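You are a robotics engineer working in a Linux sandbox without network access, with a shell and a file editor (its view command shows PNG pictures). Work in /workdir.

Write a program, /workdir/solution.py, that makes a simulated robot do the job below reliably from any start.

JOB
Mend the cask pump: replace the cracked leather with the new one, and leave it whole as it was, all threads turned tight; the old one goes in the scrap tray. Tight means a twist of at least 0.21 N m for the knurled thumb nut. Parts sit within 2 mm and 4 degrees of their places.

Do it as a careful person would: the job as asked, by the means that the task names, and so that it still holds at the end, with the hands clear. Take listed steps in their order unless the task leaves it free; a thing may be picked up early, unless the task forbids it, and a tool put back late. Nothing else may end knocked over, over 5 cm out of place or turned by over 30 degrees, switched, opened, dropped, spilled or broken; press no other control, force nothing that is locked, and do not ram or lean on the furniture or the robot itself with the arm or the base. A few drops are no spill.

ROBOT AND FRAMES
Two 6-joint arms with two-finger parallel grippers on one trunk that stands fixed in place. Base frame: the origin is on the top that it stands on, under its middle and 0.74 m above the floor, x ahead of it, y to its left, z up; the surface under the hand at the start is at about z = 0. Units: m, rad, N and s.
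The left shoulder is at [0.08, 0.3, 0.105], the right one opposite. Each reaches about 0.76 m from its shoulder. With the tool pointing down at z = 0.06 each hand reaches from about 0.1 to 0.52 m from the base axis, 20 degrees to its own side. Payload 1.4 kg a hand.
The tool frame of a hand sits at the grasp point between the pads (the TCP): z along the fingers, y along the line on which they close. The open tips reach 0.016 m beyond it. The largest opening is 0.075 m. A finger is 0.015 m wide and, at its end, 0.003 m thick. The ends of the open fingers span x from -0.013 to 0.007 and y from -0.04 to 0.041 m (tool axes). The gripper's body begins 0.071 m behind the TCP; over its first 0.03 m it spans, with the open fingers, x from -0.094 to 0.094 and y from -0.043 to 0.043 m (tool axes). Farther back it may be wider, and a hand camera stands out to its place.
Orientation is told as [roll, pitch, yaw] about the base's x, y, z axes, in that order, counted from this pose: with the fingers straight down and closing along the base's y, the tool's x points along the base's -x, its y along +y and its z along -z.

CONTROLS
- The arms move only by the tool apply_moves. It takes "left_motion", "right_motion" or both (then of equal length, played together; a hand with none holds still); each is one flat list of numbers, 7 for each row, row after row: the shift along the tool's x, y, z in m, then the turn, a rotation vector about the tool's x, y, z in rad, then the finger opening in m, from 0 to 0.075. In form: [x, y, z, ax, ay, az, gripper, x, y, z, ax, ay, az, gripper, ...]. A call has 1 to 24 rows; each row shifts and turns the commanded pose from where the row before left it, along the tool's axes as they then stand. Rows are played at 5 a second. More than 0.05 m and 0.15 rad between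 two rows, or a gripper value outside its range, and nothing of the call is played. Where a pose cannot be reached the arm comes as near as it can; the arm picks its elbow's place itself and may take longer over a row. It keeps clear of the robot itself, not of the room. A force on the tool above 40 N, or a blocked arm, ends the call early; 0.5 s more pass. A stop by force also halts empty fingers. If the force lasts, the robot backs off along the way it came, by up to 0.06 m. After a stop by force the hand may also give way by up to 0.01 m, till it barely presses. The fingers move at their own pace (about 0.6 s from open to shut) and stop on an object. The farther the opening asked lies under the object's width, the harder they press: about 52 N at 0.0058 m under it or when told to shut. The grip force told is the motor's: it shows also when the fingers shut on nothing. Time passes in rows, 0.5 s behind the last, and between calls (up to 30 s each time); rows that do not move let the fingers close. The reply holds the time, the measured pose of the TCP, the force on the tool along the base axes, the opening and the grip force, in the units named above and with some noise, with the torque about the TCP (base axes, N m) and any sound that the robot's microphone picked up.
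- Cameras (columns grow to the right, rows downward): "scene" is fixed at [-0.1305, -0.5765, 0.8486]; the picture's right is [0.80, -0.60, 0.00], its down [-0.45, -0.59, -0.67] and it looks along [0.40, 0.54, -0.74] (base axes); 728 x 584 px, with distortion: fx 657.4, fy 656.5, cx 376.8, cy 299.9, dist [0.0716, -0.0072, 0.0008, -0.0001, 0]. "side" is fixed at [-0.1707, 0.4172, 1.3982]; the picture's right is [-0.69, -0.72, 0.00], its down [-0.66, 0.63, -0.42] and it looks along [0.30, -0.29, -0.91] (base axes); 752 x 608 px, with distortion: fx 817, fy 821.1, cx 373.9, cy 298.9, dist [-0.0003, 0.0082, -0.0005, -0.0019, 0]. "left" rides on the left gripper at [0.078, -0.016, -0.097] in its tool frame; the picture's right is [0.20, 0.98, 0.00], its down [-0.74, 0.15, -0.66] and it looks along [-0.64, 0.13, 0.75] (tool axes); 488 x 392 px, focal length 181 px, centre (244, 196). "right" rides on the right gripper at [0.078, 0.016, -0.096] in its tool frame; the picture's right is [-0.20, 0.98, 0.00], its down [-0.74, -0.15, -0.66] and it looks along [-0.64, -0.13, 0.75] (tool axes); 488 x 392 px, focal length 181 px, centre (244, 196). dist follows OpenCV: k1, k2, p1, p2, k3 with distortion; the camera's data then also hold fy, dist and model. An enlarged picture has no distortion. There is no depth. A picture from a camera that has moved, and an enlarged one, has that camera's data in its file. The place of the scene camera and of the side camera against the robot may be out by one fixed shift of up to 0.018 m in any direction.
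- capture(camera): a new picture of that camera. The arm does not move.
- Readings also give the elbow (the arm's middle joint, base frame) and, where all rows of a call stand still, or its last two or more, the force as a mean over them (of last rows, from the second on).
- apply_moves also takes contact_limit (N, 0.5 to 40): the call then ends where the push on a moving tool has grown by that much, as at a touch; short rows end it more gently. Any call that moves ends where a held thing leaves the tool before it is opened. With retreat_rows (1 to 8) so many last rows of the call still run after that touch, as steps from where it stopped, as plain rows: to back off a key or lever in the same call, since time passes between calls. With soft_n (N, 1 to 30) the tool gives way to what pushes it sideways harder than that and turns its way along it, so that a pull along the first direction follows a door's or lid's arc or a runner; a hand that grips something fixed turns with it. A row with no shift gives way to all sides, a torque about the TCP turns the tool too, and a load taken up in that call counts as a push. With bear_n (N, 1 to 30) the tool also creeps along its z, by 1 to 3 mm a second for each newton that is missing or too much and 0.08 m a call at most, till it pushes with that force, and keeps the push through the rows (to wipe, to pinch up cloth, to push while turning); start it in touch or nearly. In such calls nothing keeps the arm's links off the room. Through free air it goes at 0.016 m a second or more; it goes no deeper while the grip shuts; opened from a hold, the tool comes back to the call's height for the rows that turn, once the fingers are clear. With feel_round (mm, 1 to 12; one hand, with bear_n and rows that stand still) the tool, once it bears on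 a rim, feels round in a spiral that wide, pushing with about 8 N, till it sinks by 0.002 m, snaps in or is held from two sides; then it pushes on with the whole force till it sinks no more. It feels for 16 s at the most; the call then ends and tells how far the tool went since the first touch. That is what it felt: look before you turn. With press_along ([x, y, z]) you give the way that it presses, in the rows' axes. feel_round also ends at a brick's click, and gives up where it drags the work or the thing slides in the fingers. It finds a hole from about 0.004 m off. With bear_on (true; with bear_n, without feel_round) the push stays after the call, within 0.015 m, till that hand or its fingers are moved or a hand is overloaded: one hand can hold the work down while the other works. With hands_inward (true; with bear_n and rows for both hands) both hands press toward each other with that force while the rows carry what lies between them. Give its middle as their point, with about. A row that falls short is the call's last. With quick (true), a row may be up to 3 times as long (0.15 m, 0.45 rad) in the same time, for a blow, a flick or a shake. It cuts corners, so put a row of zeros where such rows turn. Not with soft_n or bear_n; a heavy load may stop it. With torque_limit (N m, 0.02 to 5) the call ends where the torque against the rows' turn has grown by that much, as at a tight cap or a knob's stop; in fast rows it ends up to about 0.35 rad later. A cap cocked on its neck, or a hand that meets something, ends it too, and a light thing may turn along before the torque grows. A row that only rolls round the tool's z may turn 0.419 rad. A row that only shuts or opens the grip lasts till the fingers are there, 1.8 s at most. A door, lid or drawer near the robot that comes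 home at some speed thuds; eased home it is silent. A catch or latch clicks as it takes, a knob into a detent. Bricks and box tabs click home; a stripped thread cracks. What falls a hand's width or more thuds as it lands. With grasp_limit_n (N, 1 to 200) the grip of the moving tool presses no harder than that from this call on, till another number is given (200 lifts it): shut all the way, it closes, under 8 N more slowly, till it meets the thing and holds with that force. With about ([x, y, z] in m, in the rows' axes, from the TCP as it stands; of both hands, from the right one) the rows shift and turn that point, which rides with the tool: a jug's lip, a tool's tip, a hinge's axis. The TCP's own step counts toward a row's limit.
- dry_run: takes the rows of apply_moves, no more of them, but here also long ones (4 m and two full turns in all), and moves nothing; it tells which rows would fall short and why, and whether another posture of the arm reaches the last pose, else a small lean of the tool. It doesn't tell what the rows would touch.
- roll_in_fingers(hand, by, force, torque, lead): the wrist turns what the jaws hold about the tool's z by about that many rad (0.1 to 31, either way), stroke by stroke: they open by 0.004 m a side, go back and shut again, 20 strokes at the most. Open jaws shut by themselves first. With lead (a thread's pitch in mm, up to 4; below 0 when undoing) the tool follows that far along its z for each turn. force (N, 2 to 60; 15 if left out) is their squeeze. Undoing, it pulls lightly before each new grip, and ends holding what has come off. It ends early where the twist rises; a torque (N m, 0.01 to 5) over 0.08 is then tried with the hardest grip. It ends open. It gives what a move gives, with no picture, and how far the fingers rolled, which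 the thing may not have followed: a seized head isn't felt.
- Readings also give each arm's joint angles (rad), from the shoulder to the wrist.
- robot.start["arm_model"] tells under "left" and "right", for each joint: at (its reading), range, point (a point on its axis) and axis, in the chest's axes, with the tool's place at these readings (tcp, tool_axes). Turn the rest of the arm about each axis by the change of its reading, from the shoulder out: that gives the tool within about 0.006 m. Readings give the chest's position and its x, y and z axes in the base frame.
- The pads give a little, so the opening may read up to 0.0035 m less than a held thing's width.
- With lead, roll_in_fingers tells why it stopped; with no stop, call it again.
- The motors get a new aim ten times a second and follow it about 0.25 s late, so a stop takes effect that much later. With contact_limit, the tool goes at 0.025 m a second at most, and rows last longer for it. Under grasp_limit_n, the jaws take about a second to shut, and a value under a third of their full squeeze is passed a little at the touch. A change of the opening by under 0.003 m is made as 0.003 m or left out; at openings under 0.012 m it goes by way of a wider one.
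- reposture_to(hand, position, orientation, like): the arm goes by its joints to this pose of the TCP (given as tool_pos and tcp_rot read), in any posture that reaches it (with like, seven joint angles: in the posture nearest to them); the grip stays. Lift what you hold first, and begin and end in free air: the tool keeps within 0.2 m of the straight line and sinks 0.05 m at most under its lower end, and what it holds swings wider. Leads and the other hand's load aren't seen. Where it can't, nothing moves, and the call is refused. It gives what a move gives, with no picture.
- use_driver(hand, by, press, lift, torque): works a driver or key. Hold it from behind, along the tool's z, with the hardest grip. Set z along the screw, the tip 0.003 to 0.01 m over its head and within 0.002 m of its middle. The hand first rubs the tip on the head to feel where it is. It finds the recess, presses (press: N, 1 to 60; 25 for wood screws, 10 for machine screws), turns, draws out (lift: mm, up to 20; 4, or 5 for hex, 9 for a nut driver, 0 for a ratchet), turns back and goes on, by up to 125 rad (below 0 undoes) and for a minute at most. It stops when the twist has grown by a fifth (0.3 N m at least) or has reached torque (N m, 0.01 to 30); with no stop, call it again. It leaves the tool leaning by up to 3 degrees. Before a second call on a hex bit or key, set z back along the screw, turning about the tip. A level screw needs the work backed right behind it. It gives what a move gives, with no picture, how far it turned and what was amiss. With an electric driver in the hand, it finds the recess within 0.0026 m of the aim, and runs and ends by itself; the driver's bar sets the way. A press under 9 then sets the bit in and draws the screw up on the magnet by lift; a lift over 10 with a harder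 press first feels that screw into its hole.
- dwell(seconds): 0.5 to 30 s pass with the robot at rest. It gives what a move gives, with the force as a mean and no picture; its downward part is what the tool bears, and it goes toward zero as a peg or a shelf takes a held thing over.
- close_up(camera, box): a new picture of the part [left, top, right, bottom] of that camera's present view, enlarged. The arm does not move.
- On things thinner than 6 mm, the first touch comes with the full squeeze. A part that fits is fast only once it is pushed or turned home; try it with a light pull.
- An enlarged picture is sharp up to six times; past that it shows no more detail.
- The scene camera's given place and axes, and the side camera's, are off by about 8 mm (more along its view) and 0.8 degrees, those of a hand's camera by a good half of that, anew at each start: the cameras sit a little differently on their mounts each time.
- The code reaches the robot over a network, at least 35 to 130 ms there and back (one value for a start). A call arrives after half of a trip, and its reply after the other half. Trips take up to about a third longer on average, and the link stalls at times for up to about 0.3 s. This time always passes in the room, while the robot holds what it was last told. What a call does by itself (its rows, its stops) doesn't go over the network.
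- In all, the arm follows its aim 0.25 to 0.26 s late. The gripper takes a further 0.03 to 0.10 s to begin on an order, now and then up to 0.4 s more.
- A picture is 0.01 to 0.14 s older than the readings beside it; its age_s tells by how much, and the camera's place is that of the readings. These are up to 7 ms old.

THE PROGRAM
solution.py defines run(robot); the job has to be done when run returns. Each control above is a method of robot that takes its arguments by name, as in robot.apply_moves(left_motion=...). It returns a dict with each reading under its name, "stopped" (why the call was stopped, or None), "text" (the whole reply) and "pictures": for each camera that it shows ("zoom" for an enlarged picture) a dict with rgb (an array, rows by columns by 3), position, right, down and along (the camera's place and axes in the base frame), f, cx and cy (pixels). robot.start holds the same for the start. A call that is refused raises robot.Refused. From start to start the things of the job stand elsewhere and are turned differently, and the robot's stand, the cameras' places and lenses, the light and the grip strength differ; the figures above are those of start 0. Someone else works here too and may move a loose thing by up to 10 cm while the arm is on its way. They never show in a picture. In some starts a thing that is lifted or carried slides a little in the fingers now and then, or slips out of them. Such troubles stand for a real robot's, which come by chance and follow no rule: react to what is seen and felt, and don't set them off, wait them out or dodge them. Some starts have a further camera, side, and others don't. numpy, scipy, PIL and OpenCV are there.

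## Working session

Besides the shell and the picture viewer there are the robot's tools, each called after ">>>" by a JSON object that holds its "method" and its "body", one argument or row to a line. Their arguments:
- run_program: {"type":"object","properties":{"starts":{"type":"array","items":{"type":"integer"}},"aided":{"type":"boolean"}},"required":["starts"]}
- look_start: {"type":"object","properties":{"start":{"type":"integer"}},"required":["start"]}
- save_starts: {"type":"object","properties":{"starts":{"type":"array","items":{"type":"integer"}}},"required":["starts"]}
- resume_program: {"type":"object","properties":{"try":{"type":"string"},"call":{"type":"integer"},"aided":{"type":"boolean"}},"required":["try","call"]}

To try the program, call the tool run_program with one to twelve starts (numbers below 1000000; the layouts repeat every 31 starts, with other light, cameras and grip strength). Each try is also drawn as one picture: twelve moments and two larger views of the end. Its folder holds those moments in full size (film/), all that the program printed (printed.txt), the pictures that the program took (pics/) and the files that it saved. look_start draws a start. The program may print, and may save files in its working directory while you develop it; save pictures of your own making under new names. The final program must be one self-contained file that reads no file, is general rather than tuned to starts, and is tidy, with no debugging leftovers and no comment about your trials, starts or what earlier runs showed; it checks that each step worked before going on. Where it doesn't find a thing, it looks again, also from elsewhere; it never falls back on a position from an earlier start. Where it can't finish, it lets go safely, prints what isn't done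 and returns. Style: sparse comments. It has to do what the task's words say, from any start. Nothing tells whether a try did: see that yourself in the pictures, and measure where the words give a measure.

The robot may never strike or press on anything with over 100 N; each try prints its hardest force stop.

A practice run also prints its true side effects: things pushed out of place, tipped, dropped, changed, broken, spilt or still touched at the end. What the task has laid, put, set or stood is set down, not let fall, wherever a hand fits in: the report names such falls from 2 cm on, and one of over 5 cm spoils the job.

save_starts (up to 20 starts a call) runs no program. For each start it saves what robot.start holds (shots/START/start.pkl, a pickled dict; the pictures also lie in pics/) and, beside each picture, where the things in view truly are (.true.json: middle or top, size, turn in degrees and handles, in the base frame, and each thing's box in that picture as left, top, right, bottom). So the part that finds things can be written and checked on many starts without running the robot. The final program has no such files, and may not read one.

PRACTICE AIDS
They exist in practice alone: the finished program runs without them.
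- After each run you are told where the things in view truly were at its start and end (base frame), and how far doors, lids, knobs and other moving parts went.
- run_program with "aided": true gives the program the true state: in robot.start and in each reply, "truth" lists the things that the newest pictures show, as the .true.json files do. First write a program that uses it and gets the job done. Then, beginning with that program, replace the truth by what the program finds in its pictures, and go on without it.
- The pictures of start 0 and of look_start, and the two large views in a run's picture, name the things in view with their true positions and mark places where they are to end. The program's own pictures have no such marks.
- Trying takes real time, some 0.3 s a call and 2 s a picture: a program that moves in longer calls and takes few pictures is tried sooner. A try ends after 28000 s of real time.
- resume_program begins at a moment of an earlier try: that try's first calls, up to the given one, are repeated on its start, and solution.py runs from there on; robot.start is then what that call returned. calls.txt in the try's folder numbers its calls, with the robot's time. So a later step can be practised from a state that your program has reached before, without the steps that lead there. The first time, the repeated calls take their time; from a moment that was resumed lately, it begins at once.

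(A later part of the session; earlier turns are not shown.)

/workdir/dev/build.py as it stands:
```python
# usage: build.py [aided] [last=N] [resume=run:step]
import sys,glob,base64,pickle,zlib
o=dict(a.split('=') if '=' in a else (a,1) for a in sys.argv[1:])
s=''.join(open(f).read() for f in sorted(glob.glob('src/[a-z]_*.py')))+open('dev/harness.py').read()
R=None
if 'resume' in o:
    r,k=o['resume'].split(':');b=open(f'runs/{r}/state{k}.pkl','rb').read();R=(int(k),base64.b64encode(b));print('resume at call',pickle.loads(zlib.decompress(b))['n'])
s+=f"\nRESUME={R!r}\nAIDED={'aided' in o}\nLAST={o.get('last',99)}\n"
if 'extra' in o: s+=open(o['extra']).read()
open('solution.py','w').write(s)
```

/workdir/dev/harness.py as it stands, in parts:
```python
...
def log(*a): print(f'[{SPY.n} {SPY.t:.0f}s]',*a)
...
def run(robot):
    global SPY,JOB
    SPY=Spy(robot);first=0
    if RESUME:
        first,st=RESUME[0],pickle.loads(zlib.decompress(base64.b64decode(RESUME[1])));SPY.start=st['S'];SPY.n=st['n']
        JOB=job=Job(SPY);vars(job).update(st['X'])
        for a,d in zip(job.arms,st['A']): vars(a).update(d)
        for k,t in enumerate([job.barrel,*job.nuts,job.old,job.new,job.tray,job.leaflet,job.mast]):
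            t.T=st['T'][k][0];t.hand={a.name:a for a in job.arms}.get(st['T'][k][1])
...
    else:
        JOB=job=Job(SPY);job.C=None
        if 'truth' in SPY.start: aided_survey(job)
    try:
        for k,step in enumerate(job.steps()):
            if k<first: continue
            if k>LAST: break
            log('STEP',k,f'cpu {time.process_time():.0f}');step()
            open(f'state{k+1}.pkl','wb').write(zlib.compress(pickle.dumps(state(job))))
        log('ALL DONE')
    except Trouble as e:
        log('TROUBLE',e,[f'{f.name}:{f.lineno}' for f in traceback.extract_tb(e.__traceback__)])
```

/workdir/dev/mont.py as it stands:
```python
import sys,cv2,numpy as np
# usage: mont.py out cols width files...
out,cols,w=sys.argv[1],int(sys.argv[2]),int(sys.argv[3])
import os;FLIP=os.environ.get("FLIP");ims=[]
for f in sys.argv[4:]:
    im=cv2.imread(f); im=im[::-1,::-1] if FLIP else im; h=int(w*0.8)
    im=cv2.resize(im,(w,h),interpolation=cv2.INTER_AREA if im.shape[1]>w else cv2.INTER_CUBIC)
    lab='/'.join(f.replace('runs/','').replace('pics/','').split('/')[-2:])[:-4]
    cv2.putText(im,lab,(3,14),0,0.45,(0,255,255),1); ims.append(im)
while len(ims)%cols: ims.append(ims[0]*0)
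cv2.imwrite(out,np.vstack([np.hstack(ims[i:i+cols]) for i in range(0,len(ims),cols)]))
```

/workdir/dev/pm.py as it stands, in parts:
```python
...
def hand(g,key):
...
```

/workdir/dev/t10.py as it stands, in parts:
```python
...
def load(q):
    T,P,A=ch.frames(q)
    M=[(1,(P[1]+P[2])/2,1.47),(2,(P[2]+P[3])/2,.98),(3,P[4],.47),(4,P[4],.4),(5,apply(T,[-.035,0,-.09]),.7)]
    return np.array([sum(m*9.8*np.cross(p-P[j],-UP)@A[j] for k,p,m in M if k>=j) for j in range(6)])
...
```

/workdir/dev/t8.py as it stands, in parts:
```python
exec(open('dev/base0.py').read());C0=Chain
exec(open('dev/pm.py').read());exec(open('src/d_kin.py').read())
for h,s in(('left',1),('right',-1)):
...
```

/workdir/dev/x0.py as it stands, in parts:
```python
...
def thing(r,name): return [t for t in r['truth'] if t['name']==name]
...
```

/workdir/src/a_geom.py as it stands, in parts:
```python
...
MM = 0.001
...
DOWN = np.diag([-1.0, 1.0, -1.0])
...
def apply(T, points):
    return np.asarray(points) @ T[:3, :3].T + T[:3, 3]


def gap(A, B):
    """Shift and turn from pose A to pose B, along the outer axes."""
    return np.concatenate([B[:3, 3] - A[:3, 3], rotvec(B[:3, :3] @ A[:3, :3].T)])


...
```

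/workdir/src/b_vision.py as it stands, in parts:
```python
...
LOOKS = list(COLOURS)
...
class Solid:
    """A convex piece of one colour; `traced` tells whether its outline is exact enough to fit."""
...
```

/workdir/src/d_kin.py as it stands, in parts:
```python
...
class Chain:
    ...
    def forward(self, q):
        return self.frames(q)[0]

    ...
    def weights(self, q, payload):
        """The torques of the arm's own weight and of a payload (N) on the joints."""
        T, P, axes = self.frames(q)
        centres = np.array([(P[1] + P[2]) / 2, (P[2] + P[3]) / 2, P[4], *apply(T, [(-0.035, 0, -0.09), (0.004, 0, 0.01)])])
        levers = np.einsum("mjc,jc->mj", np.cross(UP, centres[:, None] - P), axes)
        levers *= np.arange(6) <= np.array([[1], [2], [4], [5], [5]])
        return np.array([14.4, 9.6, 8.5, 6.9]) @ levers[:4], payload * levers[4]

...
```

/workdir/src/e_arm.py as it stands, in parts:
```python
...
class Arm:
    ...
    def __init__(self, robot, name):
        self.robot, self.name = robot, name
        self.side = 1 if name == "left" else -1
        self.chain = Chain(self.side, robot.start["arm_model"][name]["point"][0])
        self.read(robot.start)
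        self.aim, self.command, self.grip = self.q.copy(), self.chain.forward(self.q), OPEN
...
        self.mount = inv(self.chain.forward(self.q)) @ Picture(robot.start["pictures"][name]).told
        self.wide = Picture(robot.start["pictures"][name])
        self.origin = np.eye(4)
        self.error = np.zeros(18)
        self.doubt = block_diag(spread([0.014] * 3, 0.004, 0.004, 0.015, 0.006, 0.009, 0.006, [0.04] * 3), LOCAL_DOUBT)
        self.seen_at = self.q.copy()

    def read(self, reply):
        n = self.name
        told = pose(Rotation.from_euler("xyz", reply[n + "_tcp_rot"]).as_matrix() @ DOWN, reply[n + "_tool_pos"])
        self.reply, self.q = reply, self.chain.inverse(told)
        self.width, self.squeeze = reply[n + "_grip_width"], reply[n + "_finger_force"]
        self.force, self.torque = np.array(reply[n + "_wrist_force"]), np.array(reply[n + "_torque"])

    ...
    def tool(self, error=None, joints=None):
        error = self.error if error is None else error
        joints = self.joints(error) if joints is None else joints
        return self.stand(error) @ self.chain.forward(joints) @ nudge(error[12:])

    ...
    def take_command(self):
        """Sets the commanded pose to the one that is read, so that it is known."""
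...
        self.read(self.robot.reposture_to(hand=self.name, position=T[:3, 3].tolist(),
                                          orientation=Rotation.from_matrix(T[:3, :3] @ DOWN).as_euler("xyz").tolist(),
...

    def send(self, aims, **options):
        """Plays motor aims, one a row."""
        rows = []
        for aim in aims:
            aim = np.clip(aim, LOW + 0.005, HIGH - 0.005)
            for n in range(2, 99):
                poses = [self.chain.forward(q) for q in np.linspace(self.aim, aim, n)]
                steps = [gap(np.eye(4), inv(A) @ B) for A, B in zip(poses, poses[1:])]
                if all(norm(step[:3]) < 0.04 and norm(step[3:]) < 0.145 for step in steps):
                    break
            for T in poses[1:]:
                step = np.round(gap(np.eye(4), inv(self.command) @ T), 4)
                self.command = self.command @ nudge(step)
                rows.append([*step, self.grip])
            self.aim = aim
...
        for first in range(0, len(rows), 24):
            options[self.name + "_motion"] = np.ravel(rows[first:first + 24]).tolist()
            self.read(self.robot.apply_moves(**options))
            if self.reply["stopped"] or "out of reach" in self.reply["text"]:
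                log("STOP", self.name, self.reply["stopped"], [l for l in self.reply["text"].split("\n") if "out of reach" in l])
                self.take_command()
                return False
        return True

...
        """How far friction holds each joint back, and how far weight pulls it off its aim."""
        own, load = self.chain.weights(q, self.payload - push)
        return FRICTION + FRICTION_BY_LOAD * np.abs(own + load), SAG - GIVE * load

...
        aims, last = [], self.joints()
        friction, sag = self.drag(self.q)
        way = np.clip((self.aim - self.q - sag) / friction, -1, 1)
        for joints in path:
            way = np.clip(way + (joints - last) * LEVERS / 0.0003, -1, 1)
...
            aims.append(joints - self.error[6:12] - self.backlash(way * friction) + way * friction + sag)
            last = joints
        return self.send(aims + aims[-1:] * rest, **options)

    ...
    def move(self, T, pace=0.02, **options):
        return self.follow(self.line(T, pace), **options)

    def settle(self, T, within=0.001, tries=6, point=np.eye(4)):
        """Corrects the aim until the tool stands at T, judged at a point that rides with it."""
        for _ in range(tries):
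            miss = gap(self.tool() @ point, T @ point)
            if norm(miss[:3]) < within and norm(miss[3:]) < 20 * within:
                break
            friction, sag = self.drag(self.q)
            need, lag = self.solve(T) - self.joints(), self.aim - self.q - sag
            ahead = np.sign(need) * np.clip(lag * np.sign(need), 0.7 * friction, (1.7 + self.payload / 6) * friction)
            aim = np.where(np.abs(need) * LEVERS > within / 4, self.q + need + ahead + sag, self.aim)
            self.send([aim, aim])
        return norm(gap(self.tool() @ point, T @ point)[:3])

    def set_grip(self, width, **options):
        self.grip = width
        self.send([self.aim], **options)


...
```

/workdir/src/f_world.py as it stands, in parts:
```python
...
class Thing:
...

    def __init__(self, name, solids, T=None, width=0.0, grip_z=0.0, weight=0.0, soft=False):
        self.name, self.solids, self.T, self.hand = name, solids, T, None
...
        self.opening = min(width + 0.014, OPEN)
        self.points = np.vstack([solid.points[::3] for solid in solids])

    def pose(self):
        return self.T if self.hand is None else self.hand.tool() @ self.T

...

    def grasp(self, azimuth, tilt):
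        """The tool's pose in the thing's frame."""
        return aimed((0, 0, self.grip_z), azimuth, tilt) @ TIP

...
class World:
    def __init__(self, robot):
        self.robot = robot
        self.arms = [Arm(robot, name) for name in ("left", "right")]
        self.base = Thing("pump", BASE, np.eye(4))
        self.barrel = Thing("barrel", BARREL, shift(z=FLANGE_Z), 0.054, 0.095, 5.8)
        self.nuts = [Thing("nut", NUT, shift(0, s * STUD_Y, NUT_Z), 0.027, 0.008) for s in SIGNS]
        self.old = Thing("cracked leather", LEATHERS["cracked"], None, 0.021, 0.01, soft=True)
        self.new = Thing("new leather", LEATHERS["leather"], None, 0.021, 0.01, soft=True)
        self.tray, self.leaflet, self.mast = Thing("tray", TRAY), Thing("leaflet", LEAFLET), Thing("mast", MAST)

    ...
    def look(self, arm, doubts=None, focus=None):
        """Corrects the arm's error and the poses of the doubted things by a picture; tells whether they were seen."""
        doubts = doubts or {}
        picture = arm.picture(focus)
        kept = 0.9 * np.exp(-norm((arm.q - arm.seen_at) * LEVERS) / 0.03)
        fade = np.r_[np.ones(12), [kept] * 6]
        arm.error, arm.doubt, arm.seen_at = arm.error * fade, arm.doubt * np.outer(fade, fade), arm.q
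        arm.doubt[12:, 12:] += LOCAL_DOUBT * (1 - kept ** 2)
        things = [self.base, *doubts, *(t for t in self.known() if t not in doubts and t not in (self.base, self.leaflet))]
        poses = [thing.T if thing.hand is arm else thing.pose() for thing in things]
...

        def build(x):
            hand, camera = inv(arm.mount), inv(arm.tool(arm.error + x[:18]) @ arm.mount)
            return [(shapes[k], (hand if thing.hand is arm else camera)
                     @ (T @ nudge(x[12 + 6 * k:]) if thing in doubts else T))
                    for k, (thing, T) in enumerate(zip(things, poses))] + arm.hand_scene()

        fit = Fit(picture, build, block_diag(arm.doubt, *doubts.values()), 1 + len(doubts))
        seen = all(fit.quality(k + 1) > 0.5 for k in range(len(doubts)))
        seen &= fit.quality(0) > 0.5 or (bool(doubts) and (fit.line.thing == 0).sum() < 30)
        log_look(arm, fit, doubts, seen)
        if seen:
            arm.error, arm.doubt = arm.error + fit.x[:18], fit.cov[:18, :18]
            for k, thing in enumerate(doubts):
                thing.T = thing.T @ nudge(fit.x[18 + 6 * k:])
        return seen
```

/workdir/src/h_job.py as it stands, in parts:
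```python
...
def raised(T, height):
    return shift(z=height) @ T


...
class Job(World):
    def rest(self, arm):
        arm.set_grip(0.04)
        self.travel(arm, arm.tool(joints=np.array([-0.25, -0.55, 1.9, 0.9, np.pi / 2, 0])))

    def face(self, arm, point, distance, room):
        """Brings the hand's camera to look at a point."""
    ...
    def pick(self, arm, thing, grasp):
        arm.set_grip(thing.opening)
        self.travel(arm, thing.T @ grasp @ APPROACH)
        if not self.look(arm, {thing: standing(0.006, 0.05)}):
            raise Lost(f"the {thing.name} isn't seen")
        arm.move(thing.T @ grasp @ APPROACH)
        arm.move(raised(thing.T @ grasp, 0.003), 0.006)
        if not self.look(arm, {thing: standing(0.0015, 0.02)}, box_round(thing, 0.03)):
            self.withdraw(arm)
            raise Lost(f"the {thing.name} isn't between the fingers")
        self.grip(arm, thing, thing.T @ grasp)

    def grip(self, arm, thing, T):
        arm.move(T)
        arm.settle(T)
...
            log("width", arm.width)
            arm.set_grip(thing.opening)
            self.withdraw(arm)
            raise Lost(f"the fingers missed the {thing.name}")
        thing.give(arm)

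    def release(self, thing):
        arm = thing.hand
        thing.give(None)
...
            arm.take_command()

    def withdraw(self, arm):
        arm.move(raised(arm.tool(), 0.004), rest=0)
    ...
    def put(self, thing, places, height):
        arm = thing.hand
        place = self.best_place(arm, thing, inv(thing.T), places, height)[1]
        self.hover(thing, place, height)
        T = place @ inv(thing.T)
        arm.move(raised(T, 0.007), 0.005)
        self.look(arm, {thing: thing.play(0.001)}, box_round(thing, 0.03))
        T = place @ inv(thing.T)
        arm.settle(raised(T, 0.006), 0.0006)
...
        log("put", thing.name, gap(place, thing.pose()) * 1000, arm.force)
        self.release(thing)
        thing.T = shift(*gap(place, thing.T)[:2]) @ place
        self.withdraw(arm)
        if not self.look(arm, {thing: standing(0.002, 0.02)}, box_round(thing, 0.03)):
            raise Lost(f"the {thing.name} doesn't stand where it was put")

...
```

```bash
cd /workdir && python - <<'E'
p='src/e_arm.py';s=open(p).read()
s=s.replace('''        T = self.command = self.chain.forward(self.q)
        self.aim = self.q.copy()
        self.read(self.robot.reposture_to(hand=self.name, position=T[:3, 3].tolist(),
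                                          orientation=Rotation.from_matrix(T[:3, :3] @ DOWN).as_euler("xyz").tolist(),
                                          like=np.insert(self.q, 2, 0).tolist()))
''','''        T, q = self.chain.forward(self.q), self.q
        self.read(self.robot.reposture_to(hand=self.name, position=T[:3, 3].tolist(),
                                          orientation=Rotation.from_matrix(T[:3, :3] @ DOWN).as_euler("xyz").tolist(),
                                          like=np.insert(q, 2, 0).tolist()))
        self.command, self.aim, self.rows_played = T, q, 0
''')
s=s.replace('''        self.payload = 0.0
        self.mount''','''        self.payload, self.rows_played = 0.0, 0
        self.mount''')
s=s.replace('''        for first in range(0, len(rows), 24):
''','''        self.rows_played += len(rows)
        for first in range(0, len(rows), 24):
''')
s=s.replace('''            if self.reply["stopped"] or "out of reach" in self.reply["text"]:
                log("STOP", self.name, self.reply["stopped"], [l for l in self.reply["text"].split("\\n") if "out of reach" in l])
                self.take_command()
                return False
''','''            if self.reply["stopped"] or "out of reach" in self.reply["text"]:
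                log("STOP", self.name, self.reply["stopped"], [l for l in self.reply["text"].split("\\n") if "out of reach" in l])
                self.take_command()
                return False
''')
s=s.replace('''    def follow(self, path, rest=1, **options):
        """Moves through true joint angles, aiming ahead of each joint by what holds it back."""
''','''    def follow(self, path, rest=1, push=0.0, **options):
        """Moves through true joint angles, aiming ahead of each joint by what holds it back,
        and so that the fingertips bear down with `push` N."""
''')
s=s.replace('''            friction, sag = self.drag(joints)
            aims''','''            friction, sag = self.drag(joints, push)
            aims''')
s=s.replace('''    def drag(self, q):''','''    def drag(self, q, push=0.0):''')
s=s.replace('''self.chain.weights(q, self.payload)''','''self.chain.weights(q, self.payload - push)''')
s=s.replace('''0.7 * friction, 1.7 * friction)''','''0.7 * friction, (1.7 + self.payload / 6) * friction)''')
open(p,'w').write(s)

p='src/d_kin.py';s=open(p).read()
s=s.replace('''P[4], apply(T, [-0.035, 0, -0.09]), T[:3, 3]])''','''P[4], *apply(T, [(-0.035, 0, -0.09), (0.004, 0, 0.01)])])''')
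open(p,'w').write(s)

p='src/f_world.py';s=open(p).read()
s=s.replace('''0.054, 0.095, 3.0)''','''0.054, 0.095, 5.8)''')
s=s.replace('''    def grasp(self, azimuth, tilt):''','''    def shape(self):
        """Its solids as they now look: a soft thing is narrower between the jaws."""
        if not (self.soft and self.hand):
            return self.solids
        across = self.T[1, :3]
        squash = np.eye(3) - np.outer(across, across) * np.clip(35 * (self.width - MM - self.hand.width), 0, 0.12)
        return [Solid(solid.points @ squash / MM, LOOKS[solid.look]) for solid in self.solids]

    def grasp(self, azimuth, tilt):''')
s=s.replace('''weight=0.0):
        self.name''','''weight=0.0, soft=False):
        self.name''').replace('''self.width, self.grip_z, self.weight = width, grip_z, weight''','''self.width, self.grip_z, self.weight, self.soft = width, grip_z, weight, soft''')
s=s.replace('''None, 0.021, 0.01)''','''None, 0.021, 0.01, soft=True)''')
s=s.replace('''        poses = [thing.T if thing.hand is arm else thing.pose() for thing in things]
''','''        poses = [thing.T if thing.hand is arm else thing.pose() for thing in things]
        shapes = [thing.shape() for thing in things]
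''').replace('''return [(thing.solids, (hand if''','''return [(shapes[k], (hand if''')
open(p,'w').write(s)

p='src/h_job.py';s=open(p).read()
s=s.replace('''        arm.set_grip(thing.width - 0.012)
        if abs(arm.width - thing.width + 0.001) > 0.0035:''','''        arm.set_grip(thing.width - 0.012, grasp_limit_n=20 if thing.soft else 200)
        if abs(arm.width - thing.width + 0.002) > 0.004:''')
s=s.replace('''        arm.set_grip(thing.opening)

    def withdraw''','''        arm.set_grip(thing.opening, grasp_limit_n=200)
        if arm.rows_played > 150:
            arm.take_command()

    def withdraw''')
s=s.replace('''        arm.move(raised(T, -0.002), 0.002)
        log("put"''','''        arm.move(raised(T, -0.001), 0.002)
        log("put"''')
open(p,'w').write(s)
p='dev/harness.py';s=open(p).read()
s=s.replace('''t.hand={a.name:a for a in job.arms}.get(st['T'][k][1])
''','''t.hand={a.name:a for a in job.arms}.get(st['T'][k][1])
        if 'command' not in st['A'][0]:
            for a in job.arms: a.take_command()
''')
open(p,'w').write(s)
E
python dev/build.py aided resume=017_start15:4
```

```text
resume at call 616
```

>>> {"method": "resume_program", "body": {
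  "try": "017_start15",
  "call": 616,
  "aided": true
}}

```text
start 15: the program ran to its end; ended at 1768 s after 653 calls; force stops 0; side effects: none; picture: runs/025_start15/film.png
truly, at the start (base frame, m): new leather middle [0.215, 0.193, 0.01], turned -82.0 degrees; pump barrel middle [0.289, 0.05, 0.151], turned -90.0 degrees; knurled thumb nut middle [0.307, 0.114, 0.089], turned -90.0 degrees; knurled thumb nut middle [0.307, -0.014, 0.089], turned -90.0 degrees; scrap top [0.267, -0.22, 0.004], turned -90.0 degrees; leaflet middle [0.522, 0.403, 0.133], turned -94.0 degrees; scrap tray middle [0.267, -0.22, 0.011], turned -90.0 degrees
truly, at the end (base frame, m): new leather middle [0.307, 0.049, 0.081], turned -164.0 degrees; pump barrel middle [0.287, 0.057, 0.153], turned -90.0 degrees; knurled thumb nut middle [0.307, 0.114, 0.085], turned 133.0 degrees; knurled thumb nut middle [0.311, -0.016, 0.033], turned 179.0 degrees; cracked leather middle [0.266, -0.217, 0.014], turned -180.0 degrees; scrap top [0.267, -0.22, 0.004], turned -90.0 degrees; scrap tray middle [0.267, -0.22, 0.011], turned -90.0 degrees; leaflet middle [0.522, 0.403, 0.133], turned -94.0 degrees
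.07 [-0.1 -0.3  0.6] [-3.   0.4  0.1] 80.0
[1200 1680s] on 0.07 [-0.2 -0.1  0.3] [-2.8  0.1  0.1] 80.0
[1201 1681s] on 0.08 [-0.1  0.1  0.2] [-3.5  0.  -0.3] 80.0
[1202 1683s] on 0.1 [-0.3  0.2 -0.1] [-2.5 -0.5  0.4] 80.0
[1203 1684s] on 0.03 [-0.3  0.3 -0.4] [-3.2 -0.2  1.3] 80.0
[1216 1699s] on 0.09 [ 1.  -1.3  0.3] [ 0.9 -1.6  1.7] 80.0
[1217 1700s] on 0.18 [ 1.  -1.4  0.2] [-0.4 -1.8 -1.2] 80.0
[1218 1702s] on 0.29 [ 0.6 -1.3  0.3] [-1.6 -2.4 -1.4] 80.0
[1219 1703s] on 0.29 [ 0.5 -1.5 -0. ] [-2.  -2.6  0. ] 80.0
[1220 1705s] on 0.23 [-0.  -1.5 -0.2] [-2.4 -2.4 -0.8] 80.0
[1221 1707s] on 0.3 [-0.6 -1.7 -0.6] [-2.  -1.5 -0.1] 80.0
[1233 1721s] on 0.23 [ 1.  -1.9  0.1] [ 0.7 -1.8  0.8] 80.0
[1234 1722s] on 0.23 [ 1.2 -2.3  0.1] [-1.3 -1.2  0.1] 80.0
[1235 1724s] STOP left stopped in row 4 (left hand): the torque grew by the amount asked; the commanded pose is now the measured one []
[1236 1724s] on 0.14 [ 0.9 -2.6 -0. ] [-0.9 -1.   0.3] 80.0
[1237 1726s] STOP left stopped in row 4 (left hand): the torque grew by the amount asked; the commanded pose is now the measured one []
[1238 1727s] on 0.03 [ 0.6 -3.4  0.2] [-0.9  0.5  0.3] 80.0
[1239 1728s] STOP left stopped in row 3 (left hand): the torque grew by the amount asked; the commanded pose is now the measured one []
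[1240 1728s] on 0.07 [-0.2 -3.3  0.4] [-1.4  0.7 -0.1] 80.0
[1241 1730s] STOP left stopped in row 3 (left hand): the torque grew by the amount asked; the commanded pose is now the measured one []
[1242 1730s] on 0.22 [-0.4 -2.6  0.6] [-1.2 -0.1  0.5] 80.0
[1254 1744s] STOP left stopped in row 4 (left hand): the torque grew by the amount asked; the commanded pose is now the measured one []
[1255 1745s] on 0.06 [-0.7 -1.7  0.3] [-0.4  0.9  0.2] 80.0
[1256 1746s] STOP left stopped in row 3 (left hand): the torque grew by the amount asked; the commanded pose is now the measured one []
[1257 1747s] on 0.06 [-0.3 -1.5 -0. ] [-0.8  0.  -0.8] 80.0
[1258 1748s] STOP left stopped in row 4 (left hand): the torque grew by the amount asked; the commanded pose is now the measured one []
[1259 1749s] on 0.02 [ 0.1 -1.1 -0.1] [-0.8 -0.8  0.1] 80.0
[1260 1751s] on 0.47 [ 0.4 -1.8  0.1] [-3.6 -2.3 -1.3] 80.0
[1265 1759s] STEP 8 cpu 20
[1265 1759s] strokes right 25 120 16.9
[1269 1768s] look r FAIL q0.96/197 [0.2 0.3 0.3]  | nut q0.15/18 [-0.2  1.9  0.  -0.  -0.   0. ] err[-28.  -13.4  -0.2] tilt 0.0/0
[1269 1768s] TROUBLE the nut isn't seen ['run:1193', '<lambda>:1131', 'on:1129', 'screw_on:1035', 'pick:870']
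```

```bash
cd /workdir && cd runs/025_start15 && head -62 printed.txt | cut -c1-170; ls fit*| tr '\n' ' '
```

```text
[618 881s] STEP 4 cpu 1
[618 881s] choose cracked leather right 1.0 60 40
[621 888s] look r OK q0.94/223 [ 0.8 -0.6 -0.2]  | cracked leather q0.94/32 [ 0.6  1.2  0.  -0.  -0.   0.6] err[ 0.6  1.2 -0.2] tilt 0.0/0
[624 891s] look r OK q0.95/310 [ 0.   0.1 -0.8]  | cracked leather q0.90/49 [ 0.1 -0.3 -0.   0.1 -0.   0. ] err[ 0.6  0.9 -0.3] tilt 0.0/0
[631 904s] look r OK q0.00/0 [-0.  0.  0.]  | cracked leather q0.91/57 [ 0.4  0.9  0.7  0.5  0.4 -0.2] err[ 0.3 -3.4 -1.1] tilt 0.4/1
[633 906s] look r OK q0.00/0 [-0.  0.  0.]  | cracked leather q0.85/80 [-0.   0.3  0.2 -1.5  3.1  0. ] err[ 0.4 -3.3 -0.8] tilt 0.7/1
[639 913s] put cracked leather [-0.5 -0.  -0.6 -4.1  4.   1.9] [-1.8  1.   4.7]
[643 916s] look r OK q0.00/0 [-0.2 -0.  -0.3]  | cracked leather q0.85/95 [-0.8  0.4  0.  -0.  -0.3 -0. ] err[ 0.9 -2.2 -0.2] tilt 0.0/0
[645 923s] STEP 5 cpu 2
[645 923s] choose new leather left 0.97 15 30
[648 929s] look l OK q0.92/180 [ 0.5 -0.5  0.7]  | new leather q0.98/61 [1.1 0.5 0.  0.  0.1 0.4] err[ 1.   0.6 -0.2] tilt 0.0/0
[651 932s] look l OK q0.89/100 [ 0.3 -0.3  0.2]  | new leather q0.97/94 [ 0.  -0.1  0.   0.1  0.1 -0.1] err[ 1.1  0.5 -0.2] tilt 0.0/0
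[656 943s] look l OK q0.95/226 [-0.3  0.9 -0.2]  | new leather q0.97/58 [ 0.7 -0.1 -0.2 -1.4  3.7  0.2] err[ 1.5 -1.2 -0.8] tilt 0.9/1
[658 945s] look l OK q0.94/322 [ 0.2  0.6 -0.5]  | new leather q0.94/81 [ 0.  -0.2  0.1 -0.4  1.2 -0. ] err[ 0.9 -0.8 -1.2] tilt 0.4/1
[659 947s] put new leather [-0.9  0.8  2.9  1.5 -0.6 -1.9] [-0.4 -0.7  4.4]
[663 951s] look l OK q0.94/337 [-0.2  0.5 -0.3]  | new leather q0.65/60 [ 0.3  0.3  0.  -0.1  0.1 -0. ] err[ 1.5 -1.4 -2.2] tilt 0.0/4
[665 956s] STEP 6 cpu 4
[665 956s] choose barrel left 1.0 -30 55
[668 963s] look l OK q0.00/0 [-0.  -0.   0.2]  | barrel q0.99/169 [ -0.7  -0.4  -0.   -0.    0.1 -17.3] err[ 0.7 -0.7  0.1] tilt 0.0/0
[671 966s] look l OK q0.00/0 [-0.1 -0.1 -0.3]  | barrel q0.89/185 [ 0.8  0.5  0.1  0.  -0.1  3.6] err[ 1.6 -0.3  0.1] tilt 0.0/0
[676 975s] look l OK q0.10/10 [-0.1 -0.  -0. ]  | barrel q0.92/183 [-0.2  0.   1.   0.1 -0.3  1.7] err[ 2.9 -1.   2. ] tilt 0.3/0
[678 980s] look r OK q0.91/172 [ 0.4 -0.6 -0.1]  | barrel q0.70/114 [ -1.5   0.6  -0.9   3.5 -10.1  -3.1] err[ 0.7  0.4 -0.1] tilt 0.4/0
[685 988s] above [-0.7 -0.6 22.4 -0.5  0.2 -0.1] [ 0.2 -0.5 -4.3] [  -2.6  -33.9  -10.6 -124.3   23.3    8.3]
[686 988s] look r OK q0.93/155 [-0.3 -0.  -0.1]  | barrel q0.70/113 [ 0.  -0.  -0.4  1.9  0.7 -0.5] err[ 0.7 -0.7  1.1] tilt 0.1/0
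[693 995s] above [ 0.   0.7 19.3  5.   4.8  1.1] [ 0.6  0.6 -4.2] [  8.  -13.7  -8.8 -83.3  24.9   1.1]
[694 998s] down [  2.6  -1.5   5.  -14.  -12.9   4.9] [ 0.  -0.1 -0.2]
[696 1000s] look r FAIL q0.36/157 [-0.1  0.  -0.2]  | barrel q0.68/117 [-0.4  0.4  1.   3.9  6.  -2.5] err[ 1.  -1.1  1.2] tilt 0.4/1
[703 1007s] above [ 1.1 -0.2 24.  -1.8 -3.1  2.8] [ 0.   0.4 -7. ] [   6.2  -40.1  -48.9 -124.5   30.7   -5.2]
[704 1007s] look r FAIL q0.26/163 [-0.2  0.1 -0.3]  | barrel q0.67/120 [ 0.1 -0.1  0.3  1.8  1.8 -0.3] err[ 1.4 -1.3  1.4] tilt 0.1/1
[709 1012s] above [-0.1  0.1 22.4  0.1 -1.8 -0.6] [ 1.  -1.2 -3.9] [  5.1 -37.8 -10.4 -84.2  22.4  -5.9]
[710 1016s] down [  2.4  -1.5   4.8 -14.4 -14.9   2.4] [-1.  -0.1 -0.8]
[712 1018s] look r FAIL q0.17/161 [-0.1  0.1 -0.2]  | barrel q0.68/118 [ 0.6 -0.1  2.3  4.4  8.7 -2.9] err[ 2.2 -1.3  3. ] tilt 0.6/1
[716 1022s] above [ 0.1 -0.3 22.3 -0.5 -0.4  0.8] [ 0.2 -0.1 -5. ] [  5.7 -34.4 -15.8 -78.8  22.3   5.6]
[717 1022s] look r FAIL q0.16/155 [-0.3  0.2 -0.2]  | barrel q0.38/112 [ 0.3 -0.2  0.2  2.1  3.1 -0.1] err[ 1.9 -0.6  0.7] tilt 0.2/1
[720 1025s] above [ 0.2 -0.3 22.   1.5 -1.3 -0.8] [-0.8  0.1 -4.7] [ -6.5 -10.2 -16.2 -82.8  21.6  -7.3]
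[721 1029s] down [  2.5  -2.2   3.8 -13.2 -12.2   1.7] [-0.2 -1.3 -1. ]
[723 1031s] look r FAIL q0.09/162 [-0.1  0.1 -0.3]  | barrel q0.71/119 [ 0.8 -0.2  3.   5.7 10.3 -2. ] err[ 2.3 -2.   3.1] tilt 0.8/1
[730 1038s] above [ 0.8 -0.7 21.4  0.5 -0.8 -0.5] [ 0.7 -1.8 -4.7] [ -11.3  -37.4  -12.5 -118.2    3.5   -3.3]
[731 1038s] look r FAIL q0.13/156 [-0.3  0.2 -0.2]  | barrel q0.38/117 [ 0.3 -0.2  0.2  2.1  2.9 -0. ] err[ 1.6 -1.1  0.7] tilt 0.2/1
[738 1045s] above [ 0.1 -1.1 22.2  0.5 -0.8 -2.5] [ 0.7 -0.5 -4.5] [   8.8  -39.7  -14.5 -121.7   25.9    1. ]
[739 1049s] down [  2.6  -1.8   3.1 -12.6 -13.6   3.4] [-1.1 -0.5 -1. ]
[741 1051s] look r FAIL q0.13/166 [-0.1  0.1 -0.4]  | barrel q0.67/119 [ 1.1 -0.4  3.5  6.  13.6 -1.2] err[ 3.9 -2.4  4.5] tilt 0.9/1
[748 1058s] above [ 0.8  0.5 22.2 -1.  -0.1  3.1] [ 1.4 -1.4 -4.7] [  2.4 -42.4 -14.1 -83.3   5.5  -2.1]
[749 1058s] look r FAIL q0.13/156 [-0.3  0.2 -0.1]  | barrel q0.28/116 [ 0.3 -0.2  0.1  1.9  2.4  0. ] err[ 1.6 -0.9  0.4] tilt 0.1/1
[756 1065s] above [-0.1  0.4 21.6  2.4  0.4  1.1] [-1.1  1.5 -8.4] [  5.9  -9.8 -54.6 -76.4  22.4  -5.4]
[757 1069s] down [ 2.  -2.1  1.2 -6.2 -8.8  2. ] [ 0.3 -1.2 -2.7]
[766 1086s] STEP 7 cpu 9
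[766 1086s] strokes left -100 -25 14.0
[769 1092s] look l OK q0.96/154 [ 0.1  0.  -0.1]  | nut q0.88/26 [-0.3 -0.2  0.  -0.   0.   0.2] err[-0.2  0.2 -0.2] tilt 0.0/0
[772 1095s] look l OK q0.80/264 [ 0.1 -0.2 -0.2]  | nut q0.82/50 [ 0.1  0.4 -0.   0.   0.   0.3] err[-0.3  0.6 -0.3] tilt 0.0/0
[780 1111s] look l OK q0.96/176 [-0.8 -0.2 -0.4]  | nut q1.00/22 [-0.1 -0.3  0.2  8.2 -0.  -0. ] err[-0.6  0.3 -0.2] tilt 1.4/1
[782 1113s] look l OK q0.96/191 [-0.2 -0.2 -0.6]  | nut q0.79/61 [-0.1 -0.3 -0.2 15.7 -1.6 -0.1] err[ 0.   0.7 -0.2] tilt 1.4/0
[786 1117s] above [ 0.3  0.3 15.9  1.8  0.4  2.7]
[787 1119s] on [-0.6 -0.3  6.8  2.5  5.6 -0.2] [-3.7  2.8  7.5]
[788 1122s] on 0.06 [0.  0.9 6. ] [-3.6 -1.   1.2] 87.2
[797 1135s] on 0.09 [0.5 0.3 6.2] [-1.7  0.4  1.3] 87.0
[804 1145s] on 0.04 [-0.1  0.4  6.3] [-2.6  0.7  0.7] 86.7
[811 1156s] on 0.05 [0.1 0.1 5.9] [-2.9  0.8  0.3] 86.5
[817 1166s] on 0.04 [0.1 0.5 5.2] [-1.8  0.1  0.6] 86.2
[824 1176s] on 0.07 [ 0.2 -0.3  5.4] [-2.1 -0.1 -0.3] 85.9
[832 1188s] on 0.03 [-0.2  0.4  4.8] [-2.  -0.5  1.9] 85.7
[842 1202s] on 0.03 [0.3 0.5 4.5] [-3.1  1.1  1.1] 85.4
fit0621.jpg fit0624.jpg fit0631.jpg fit0633.jpg fit0643.jpg fit0648.jpg fit0651.jpg fit0656.jpg fit0658.jpg fit0663.jpg fit0668.jpg fit0671.jpg fit0676.jpg fit0678.jpg fit0686.jpg fit0696.jpg fit0704.jpg fit0712.jpg fit0717.jpg fit0723.jpg fit0731.jpg fit0741.jpg fit0749.jpg fit0769.jpg fit0772.jpg fit0780.jpg fit0782.jpg fit1269.jpg 
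```

```bash
cd /workdir/runs/025_start15; python ../../dev/mont.py ../../dev/m.png 3 560 fit0658.jpg fit0663.jpg fit0749.jpg fit0782.jpg fit1269.jpg film/$(ls film | tail -1); ls film; grep -n " on " printed.txt | awk 'NR%3==0' | cut -c1-80 | head -40
```

```text
00_878s.png
01_929s.png
02_1032s.png
03_1087s.png
04_1145s.png
05_1206s.png
06_1337s.png
07_1408s.png
08_1483s.png
09_1562s.png
10_1735s.png
11_1768s.png
56:[797 1135s] on 0.09 [0.5 0.3 6.2] [-1.7  0.4  1.3] 87.0
59:[817 1166s] on 0.04 [0.1 0.5 5.2] [-1.8  0.1  0.6] 86.2
62:[842 1202s] on 0.03 [0.3 0.5 4.5] [-3.1  1.1  1.1] 85.4
65:[872 1243s] on 0.07 [ 0.4 -0.1  4.1] [-2.5 -0.1  0.8] 84.6
68:[894 1276s] on 0.09 [ 0.1 -0.1  3.6] [-1.5  0.6  1.3] 83.9
71:[924 1317s] on 0.08 [-0.7  0.6  2.3] [-2.  -0.3  1.1] 83.1
74:[952 1356s] on 0.07 [ 0.3 -0.1  2. ] [-2.8  0.7  1.8] 82.3
77:[973 1389s] on 0.06 [-0.2  0.7  0.4] [-2.4  0.4  1.3] 81.5
80:[999 1426s] on 0.03 [-0.9  1.1 -0.5] [-2.9  0.9  1.5] 80.7
83:[1020 1453s] on 0.08 [-0.3 -0.2 -0. ] [-2.7  1.4 -1.8] 80.4
86:[1023 1457s] on 0.02 [-0.1  0.2 -0.5] [-3.5  0.5 -0.7] 80.3
89:[1031 1468s] on 0.06 [-0.3 -0.2  0.2] [-2.8  0.8  0.5] 80.1
92:[1034 1472s] on 0.1 [ 0.   0.5 -0.3] [-4.2  0.7  1.2] 80.0
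95:[1049 1489s] on 0.07 [ 0.4  0.  -0.1] [-2.7  0.2 -0.3] 80.0
98:[1052 1494s] on 0.06 [ 0.5 -0.3 -0.6] [-3.2 -0.6  1.4] 80.0
101:[1062 1507s] on 0.08 [-0.   0.4 -0.9] [-2.5  1.1 -0.2] 80.0
104:[1065 1511s] on 0.11 [ 0.4  0.9 -1. ] [-3.7  0.1 -0.2] 80.0
107:[1075 1524s] on 0.1 [-0.3 -0.1 -0.7] [-2.8  0.7 -0.5] 80.0
110:[1078 1528s] on 0.09 [-0.1 -1.  -1.2] [-2.7 -1.3  0.8] 80.0
113:[1086 1539s] on 0.07 [-0.  -0.4 -0.3] [-2.8  0.  -0.4] 80.0
116:[1089 1543s] on 0.06 [-0.   0.4 -0.7] [-4.   0.6  0.7] 80.0
119:[1101 1558s] on 0.09 [-0.3 -0.2 -0.3] [-2.4  0.8  0.4] 80.0
122:[1104 1562s] on 0.1 [-0.3  0.3 -1.1] [-2.8 -0.5  0.4] 80.0
125:[1113 1573s] on 0.06 [0.3 0.1 0.3] [-2.9  0.4 -0.4] 80.0
128:[1116 1578s] on 0.09 [ 0.6 -0.  -0.2] [-3.2 -0.5  0. ] 80.0
131:[1130 1594s] on 0.08 [-0.2 -0.1 -0.4] [-3.5 -0.1 -0.4] 80.0
134:[1133 1599s] on 0.09 [-0.2  0.3 -0.8] [-3.2  0.3  0.6] 80.0
137:[1147 1615s] on 0.08 [ 1.  -1.5  0.8] [-1.4 -0.9 -1.8] 80.0
140:[1150 1619s] on 0.06 [ 0.1 -1.8  0.2] [-2.7  0.1  0.2] 80.0
143:[1165 1637s] on 0.1 [ 0.  -0.7  0.1] [-4.4  0.8  1. ] 80.0
146:[1168 1641s] on 0.11 [-0.3 -0.2  0. ] [-3.2 -0.1  0.2] 80.0
149:[1182 1658s] on 0.06 [ 0.4 -0.8  0.8] [-1.6  0.  -0.8] 80.0
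152:[1185 1662s] on 0.03 [-0.  -2.1  0.2] [-2.4 -1.4  0.3] 80.0
155:[1199 1678s] on 0.07 [-0.1 -0.3  0.6] [-3.   0.4  0.1] 80.0
158:[1202 1683s] on 0.1 [-0.3  0.2 -0.1] [-2.5 -0.5  0.4] 80.0
161:[1217 1700s] on 0.18 [ 1.  -1.4  0.2] [-0.4 -1.8 -1.2] 80.0
164:[1220 1705s] on 0.23 [-0.  -1.5 -0.2] [-2.4 -2.4 -0.8] 80.0
167:[1234 1722s] on 0.23 [ 1.2 -2.3  0.1] [-1.3 -1.2  0.1] 80.0
173:[1240 1728s] on 0.07 [-0.2 -3.3  0.4] [-1.4  0.7 -0.1] 80.0
179:[1257 1747s] on 0.06 [-0.3 -1.5 -0. ] [-0.8  0.  -0.8] 80.0
```

View /workdir/dev/m.png

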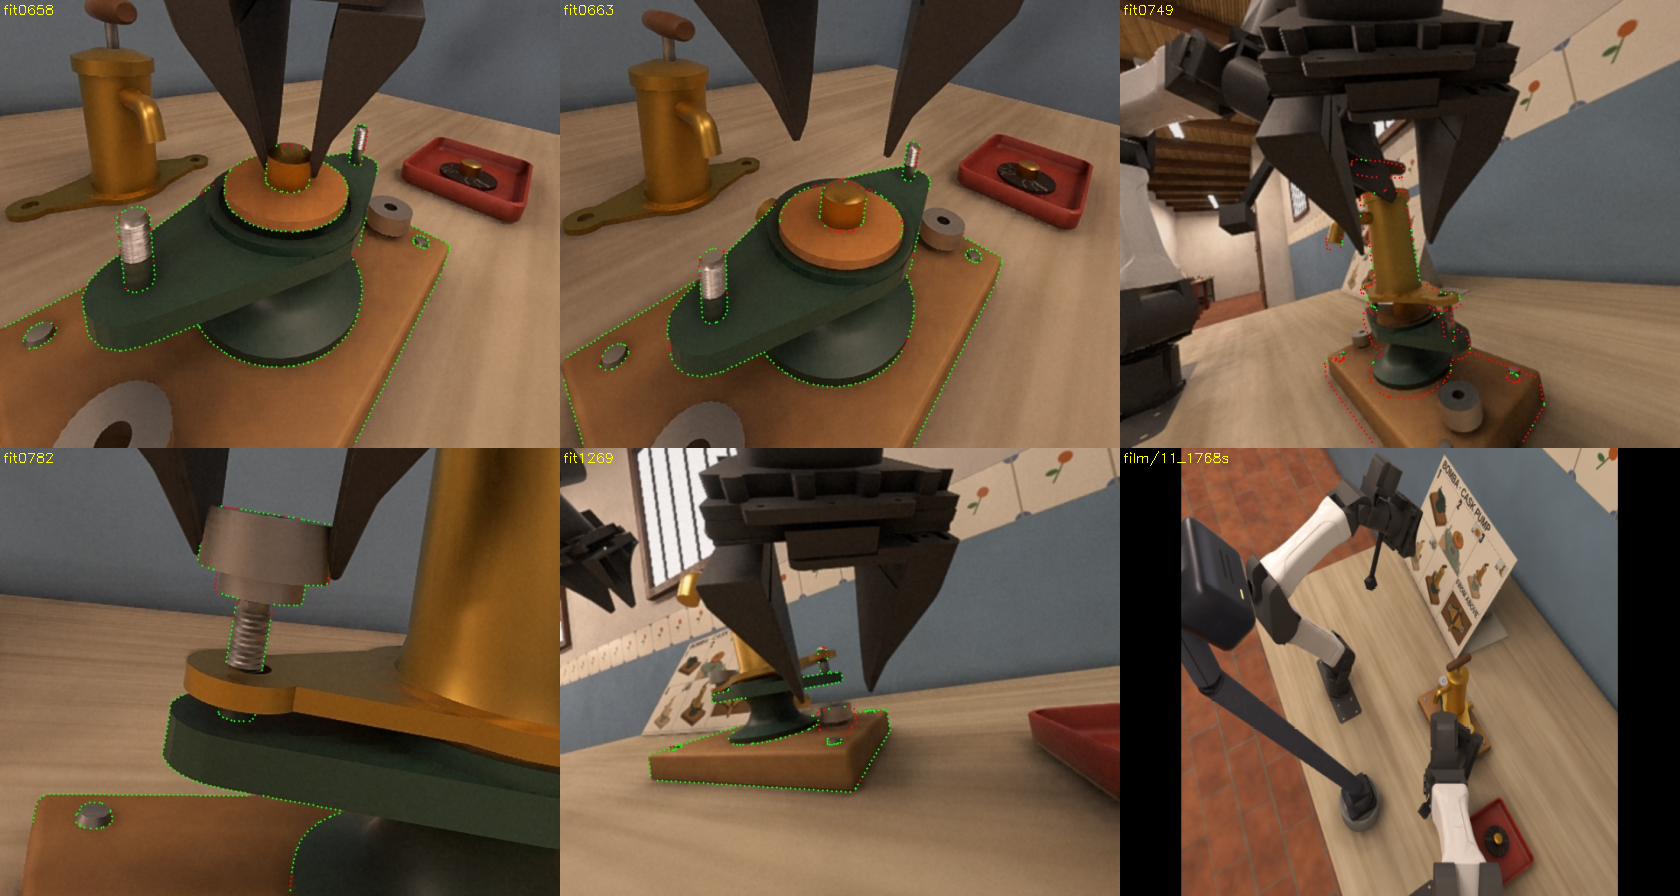

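```bash
cd /workdir && cat > dev/x7.py <<'E'
def _steps(self):
    def test():
        arm,w=self.arms;self.rest(w);self.rest(arm)
        self.face(w,[0,0,0.09],0.3,0.05);q0=w.q
        log('lag',(w.aim-w.q)*1000)
        T=arm.tool()
        for i in range(41):
            arm.move(raised(T,0.01*(i%2)));w.read(arm.reply)
            if i%5==0: log((w.q-q0)*1000)
        w.send([w.aim]*3);log('held',(w.q-q0)*1000)
        T=w.tool();w.move(raised(T,0.02));w.move(T);log('back',gap(T,w.tool())*1000)
    return [test]
Job.steps=_steps
E
python dev/build.py aided extra=dev/x7.py
```

```text
(no output)
```

>>> {"method": "run_program", "body": {
  "starts": [15],
  "aided": true
}}

```text
start 15: the program ran to its end; ended at 63 s after 53 calls; force stops 0; side effects: none; picture: runs/026_start15/film.png
truly, at the start (base frame, m): new leather middle [0.215, 0.193, 0.01], turned -82.0 degrees; pump barrel middle [0.289, 0.05, 0.151], turned -90.0 degrees; knurled thumb nut middle [0.307, 0.114, 0.089], turned -90.0 degrees; knurled thumb nut middle [0.307, -0.014, 0.089], turned -90.0 degrees; scrap top [0.267, -0.22, 0.004], turned -90.0 degrees; leaflet middle [0.522, 0.403, 0.133], turned -94.0 degrees; scrap tray middle [0.267, -0.22, 0.011], turned -90.0 degrees
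truly, at the end (base frame, m): new leather middle [0.215, 0.193, 0.01], turned -82.0 degrees; pump barrel middle [0.289, 0.05, 0.151], turned -90.0 degrees; knurled thumb nut middle [0.307, 0.114, 0.089], turned -90.0 degrees; knurled thumb nut middle [0.307, -0.014, 0.089], turned -90.0 degrees; scrap top [0.267, -0.22, 0.004], turned -90.0 degrees; scrap tray middle [0.267, -0.22, 0.011], turned -90.0 degrees; leaflet middle [0.522, 0.403, 0.133], turned -94.0 degrees
[2 1s] mount True
[4 2s] mount True
[4 2s] STEP 0 cpu 1
[9 19s] lag [ 10.   -8.1  19.1 -22.8  15.   18. ]
[10 20s] [ 0.  -0.1  0.4 -0.4  0.   0. ]
[15 25s] [2.6 0.5 1.1 1.3 1.8 1.4]
[20 30s] [ 2.7  0.5  3.1 -0.7  1.9  1.5]
[25 35s] [ 1.8  0.6  3.5  0.1 -1.   0.3]
[30 40s] [ 4.3  1.5  4.5 -0.5  2.9  2.3]
[35 45s] [ 4.9  1.2  5.7 -1.3  3.3  2.7]
[40 50s] [ 5.4 -0.7  6.8 -0.3  3.7  3. ]
[45 54s] [ 5.2 -1.6  8.  -0.9  2.8  2.2]
[50 59s] [ 5.8 -2.   9.7 -2.1  3.2  2.6]
[51 61s] held [ 5.8 -2.1 10.2 -2.4  3.2  2.6]
[53 63s] back [-0.1  0.7 -0.4 -3.   1.3  0.1]
[53 63s] ALL DONE
```

```bash
cd /workdir/runs/025_start15; python ../../dev/mont.py ../../dev/m.png 3 560 fit0678.jpg fit0696.jpg film/02*; ls pics | head -60 | tr '\n' ' '; python - <<'E'
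import json,glob
for f in sorted(glob.glob('pics/*right.json'))[:16]:
    d=json.load(open(f));print(f,d.get('position'),d.get('along'))
E
```

```text
1004_left.json 1004_left.png 1013_left.json 1013_left.png 1021_left.json 1021_left.png 1028_left.json 1028_left.png 1034_left.json 1034_left.png 1041_left.json 1041_left.png 1050_left.json 1050_left.png 1061_left.json 1061_left.png 1068_left.json 1068_left.png 1080_left.json 1080_left.png 1093_left.json 1093_left.png 1105_left.json 1105_left.png 1123_left.json 1123_left.png 1136_left.json 1136_left.png 1149_left.json 1149_left.png 1161_left.json 1161_left.png 1176_left.json 1176_left.png 1188_left.json 1188_left.png 1205_left.json 1205_left.png 1223_left.json 1223_left.png 1241_left.json 1241_left.png 1258_left.json 1258_left.png 1276_left.json 1276_left.png 1293_left.json 1293_left.png 1315_left.json 1315_left.png 1339_right.json 1339_right.png 678_right.json 678_right.png 681_zoom.json 681_zoom.png 688_right.json 688_right.png 690_zoom.json 690_zoom.png pics/1339_right.json [0.1296, -0.0882, 0.0713] [0.9014, 0.4227, 0.0934]
pics/678_right.json [0.2144, -0.061, 0.1479] [0.5631, 0.8229, -0.0763]
pics/688_right.json [0.1572, -0.1351, 0.0917] [0.8043, -0.5628, -0.1903]
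pics/737_right.json [0.1708, -0.1323, 0.1653] [0.5575, 0.8112, 0.1765]
pics/745_right.json [0.1707, -0.1323, 0.1643] [0.5557, 0.8128, 0.1753]
pics/755_right.json [0.17, -0.1325, 0.1637] [0.5537, 0.8145, 0.1732]
pics/763_right.json [0.1697, -0.1325, 0.1633] [0.5528, 0.8153, 0.1723]
pics/771_right.json [0.1695, -0.1324, 0.1624] [0.5515, 0.8165, 0.171]
pics/776_right.json [0.1694, -0.1324, 0.1623] [0.5511, 0.8169, 0.1707]
pics/782_right.json [0.1693, -0.1325, 0.1619] [0.5503, 0.8175, 0.1703]
pics/791_right.json [0.1694, -0.1327, 0.1619] [0.5497, 0.8177, 0.1705]
pics/801_right.json [0.1693, -0.1327, 0.1617] [0.5489, 0.8183, 0.1704]
pics/809_right.json [0.1693, -0.1327, 0.1615] [0.5484, 0.8186, 0.1704]
```

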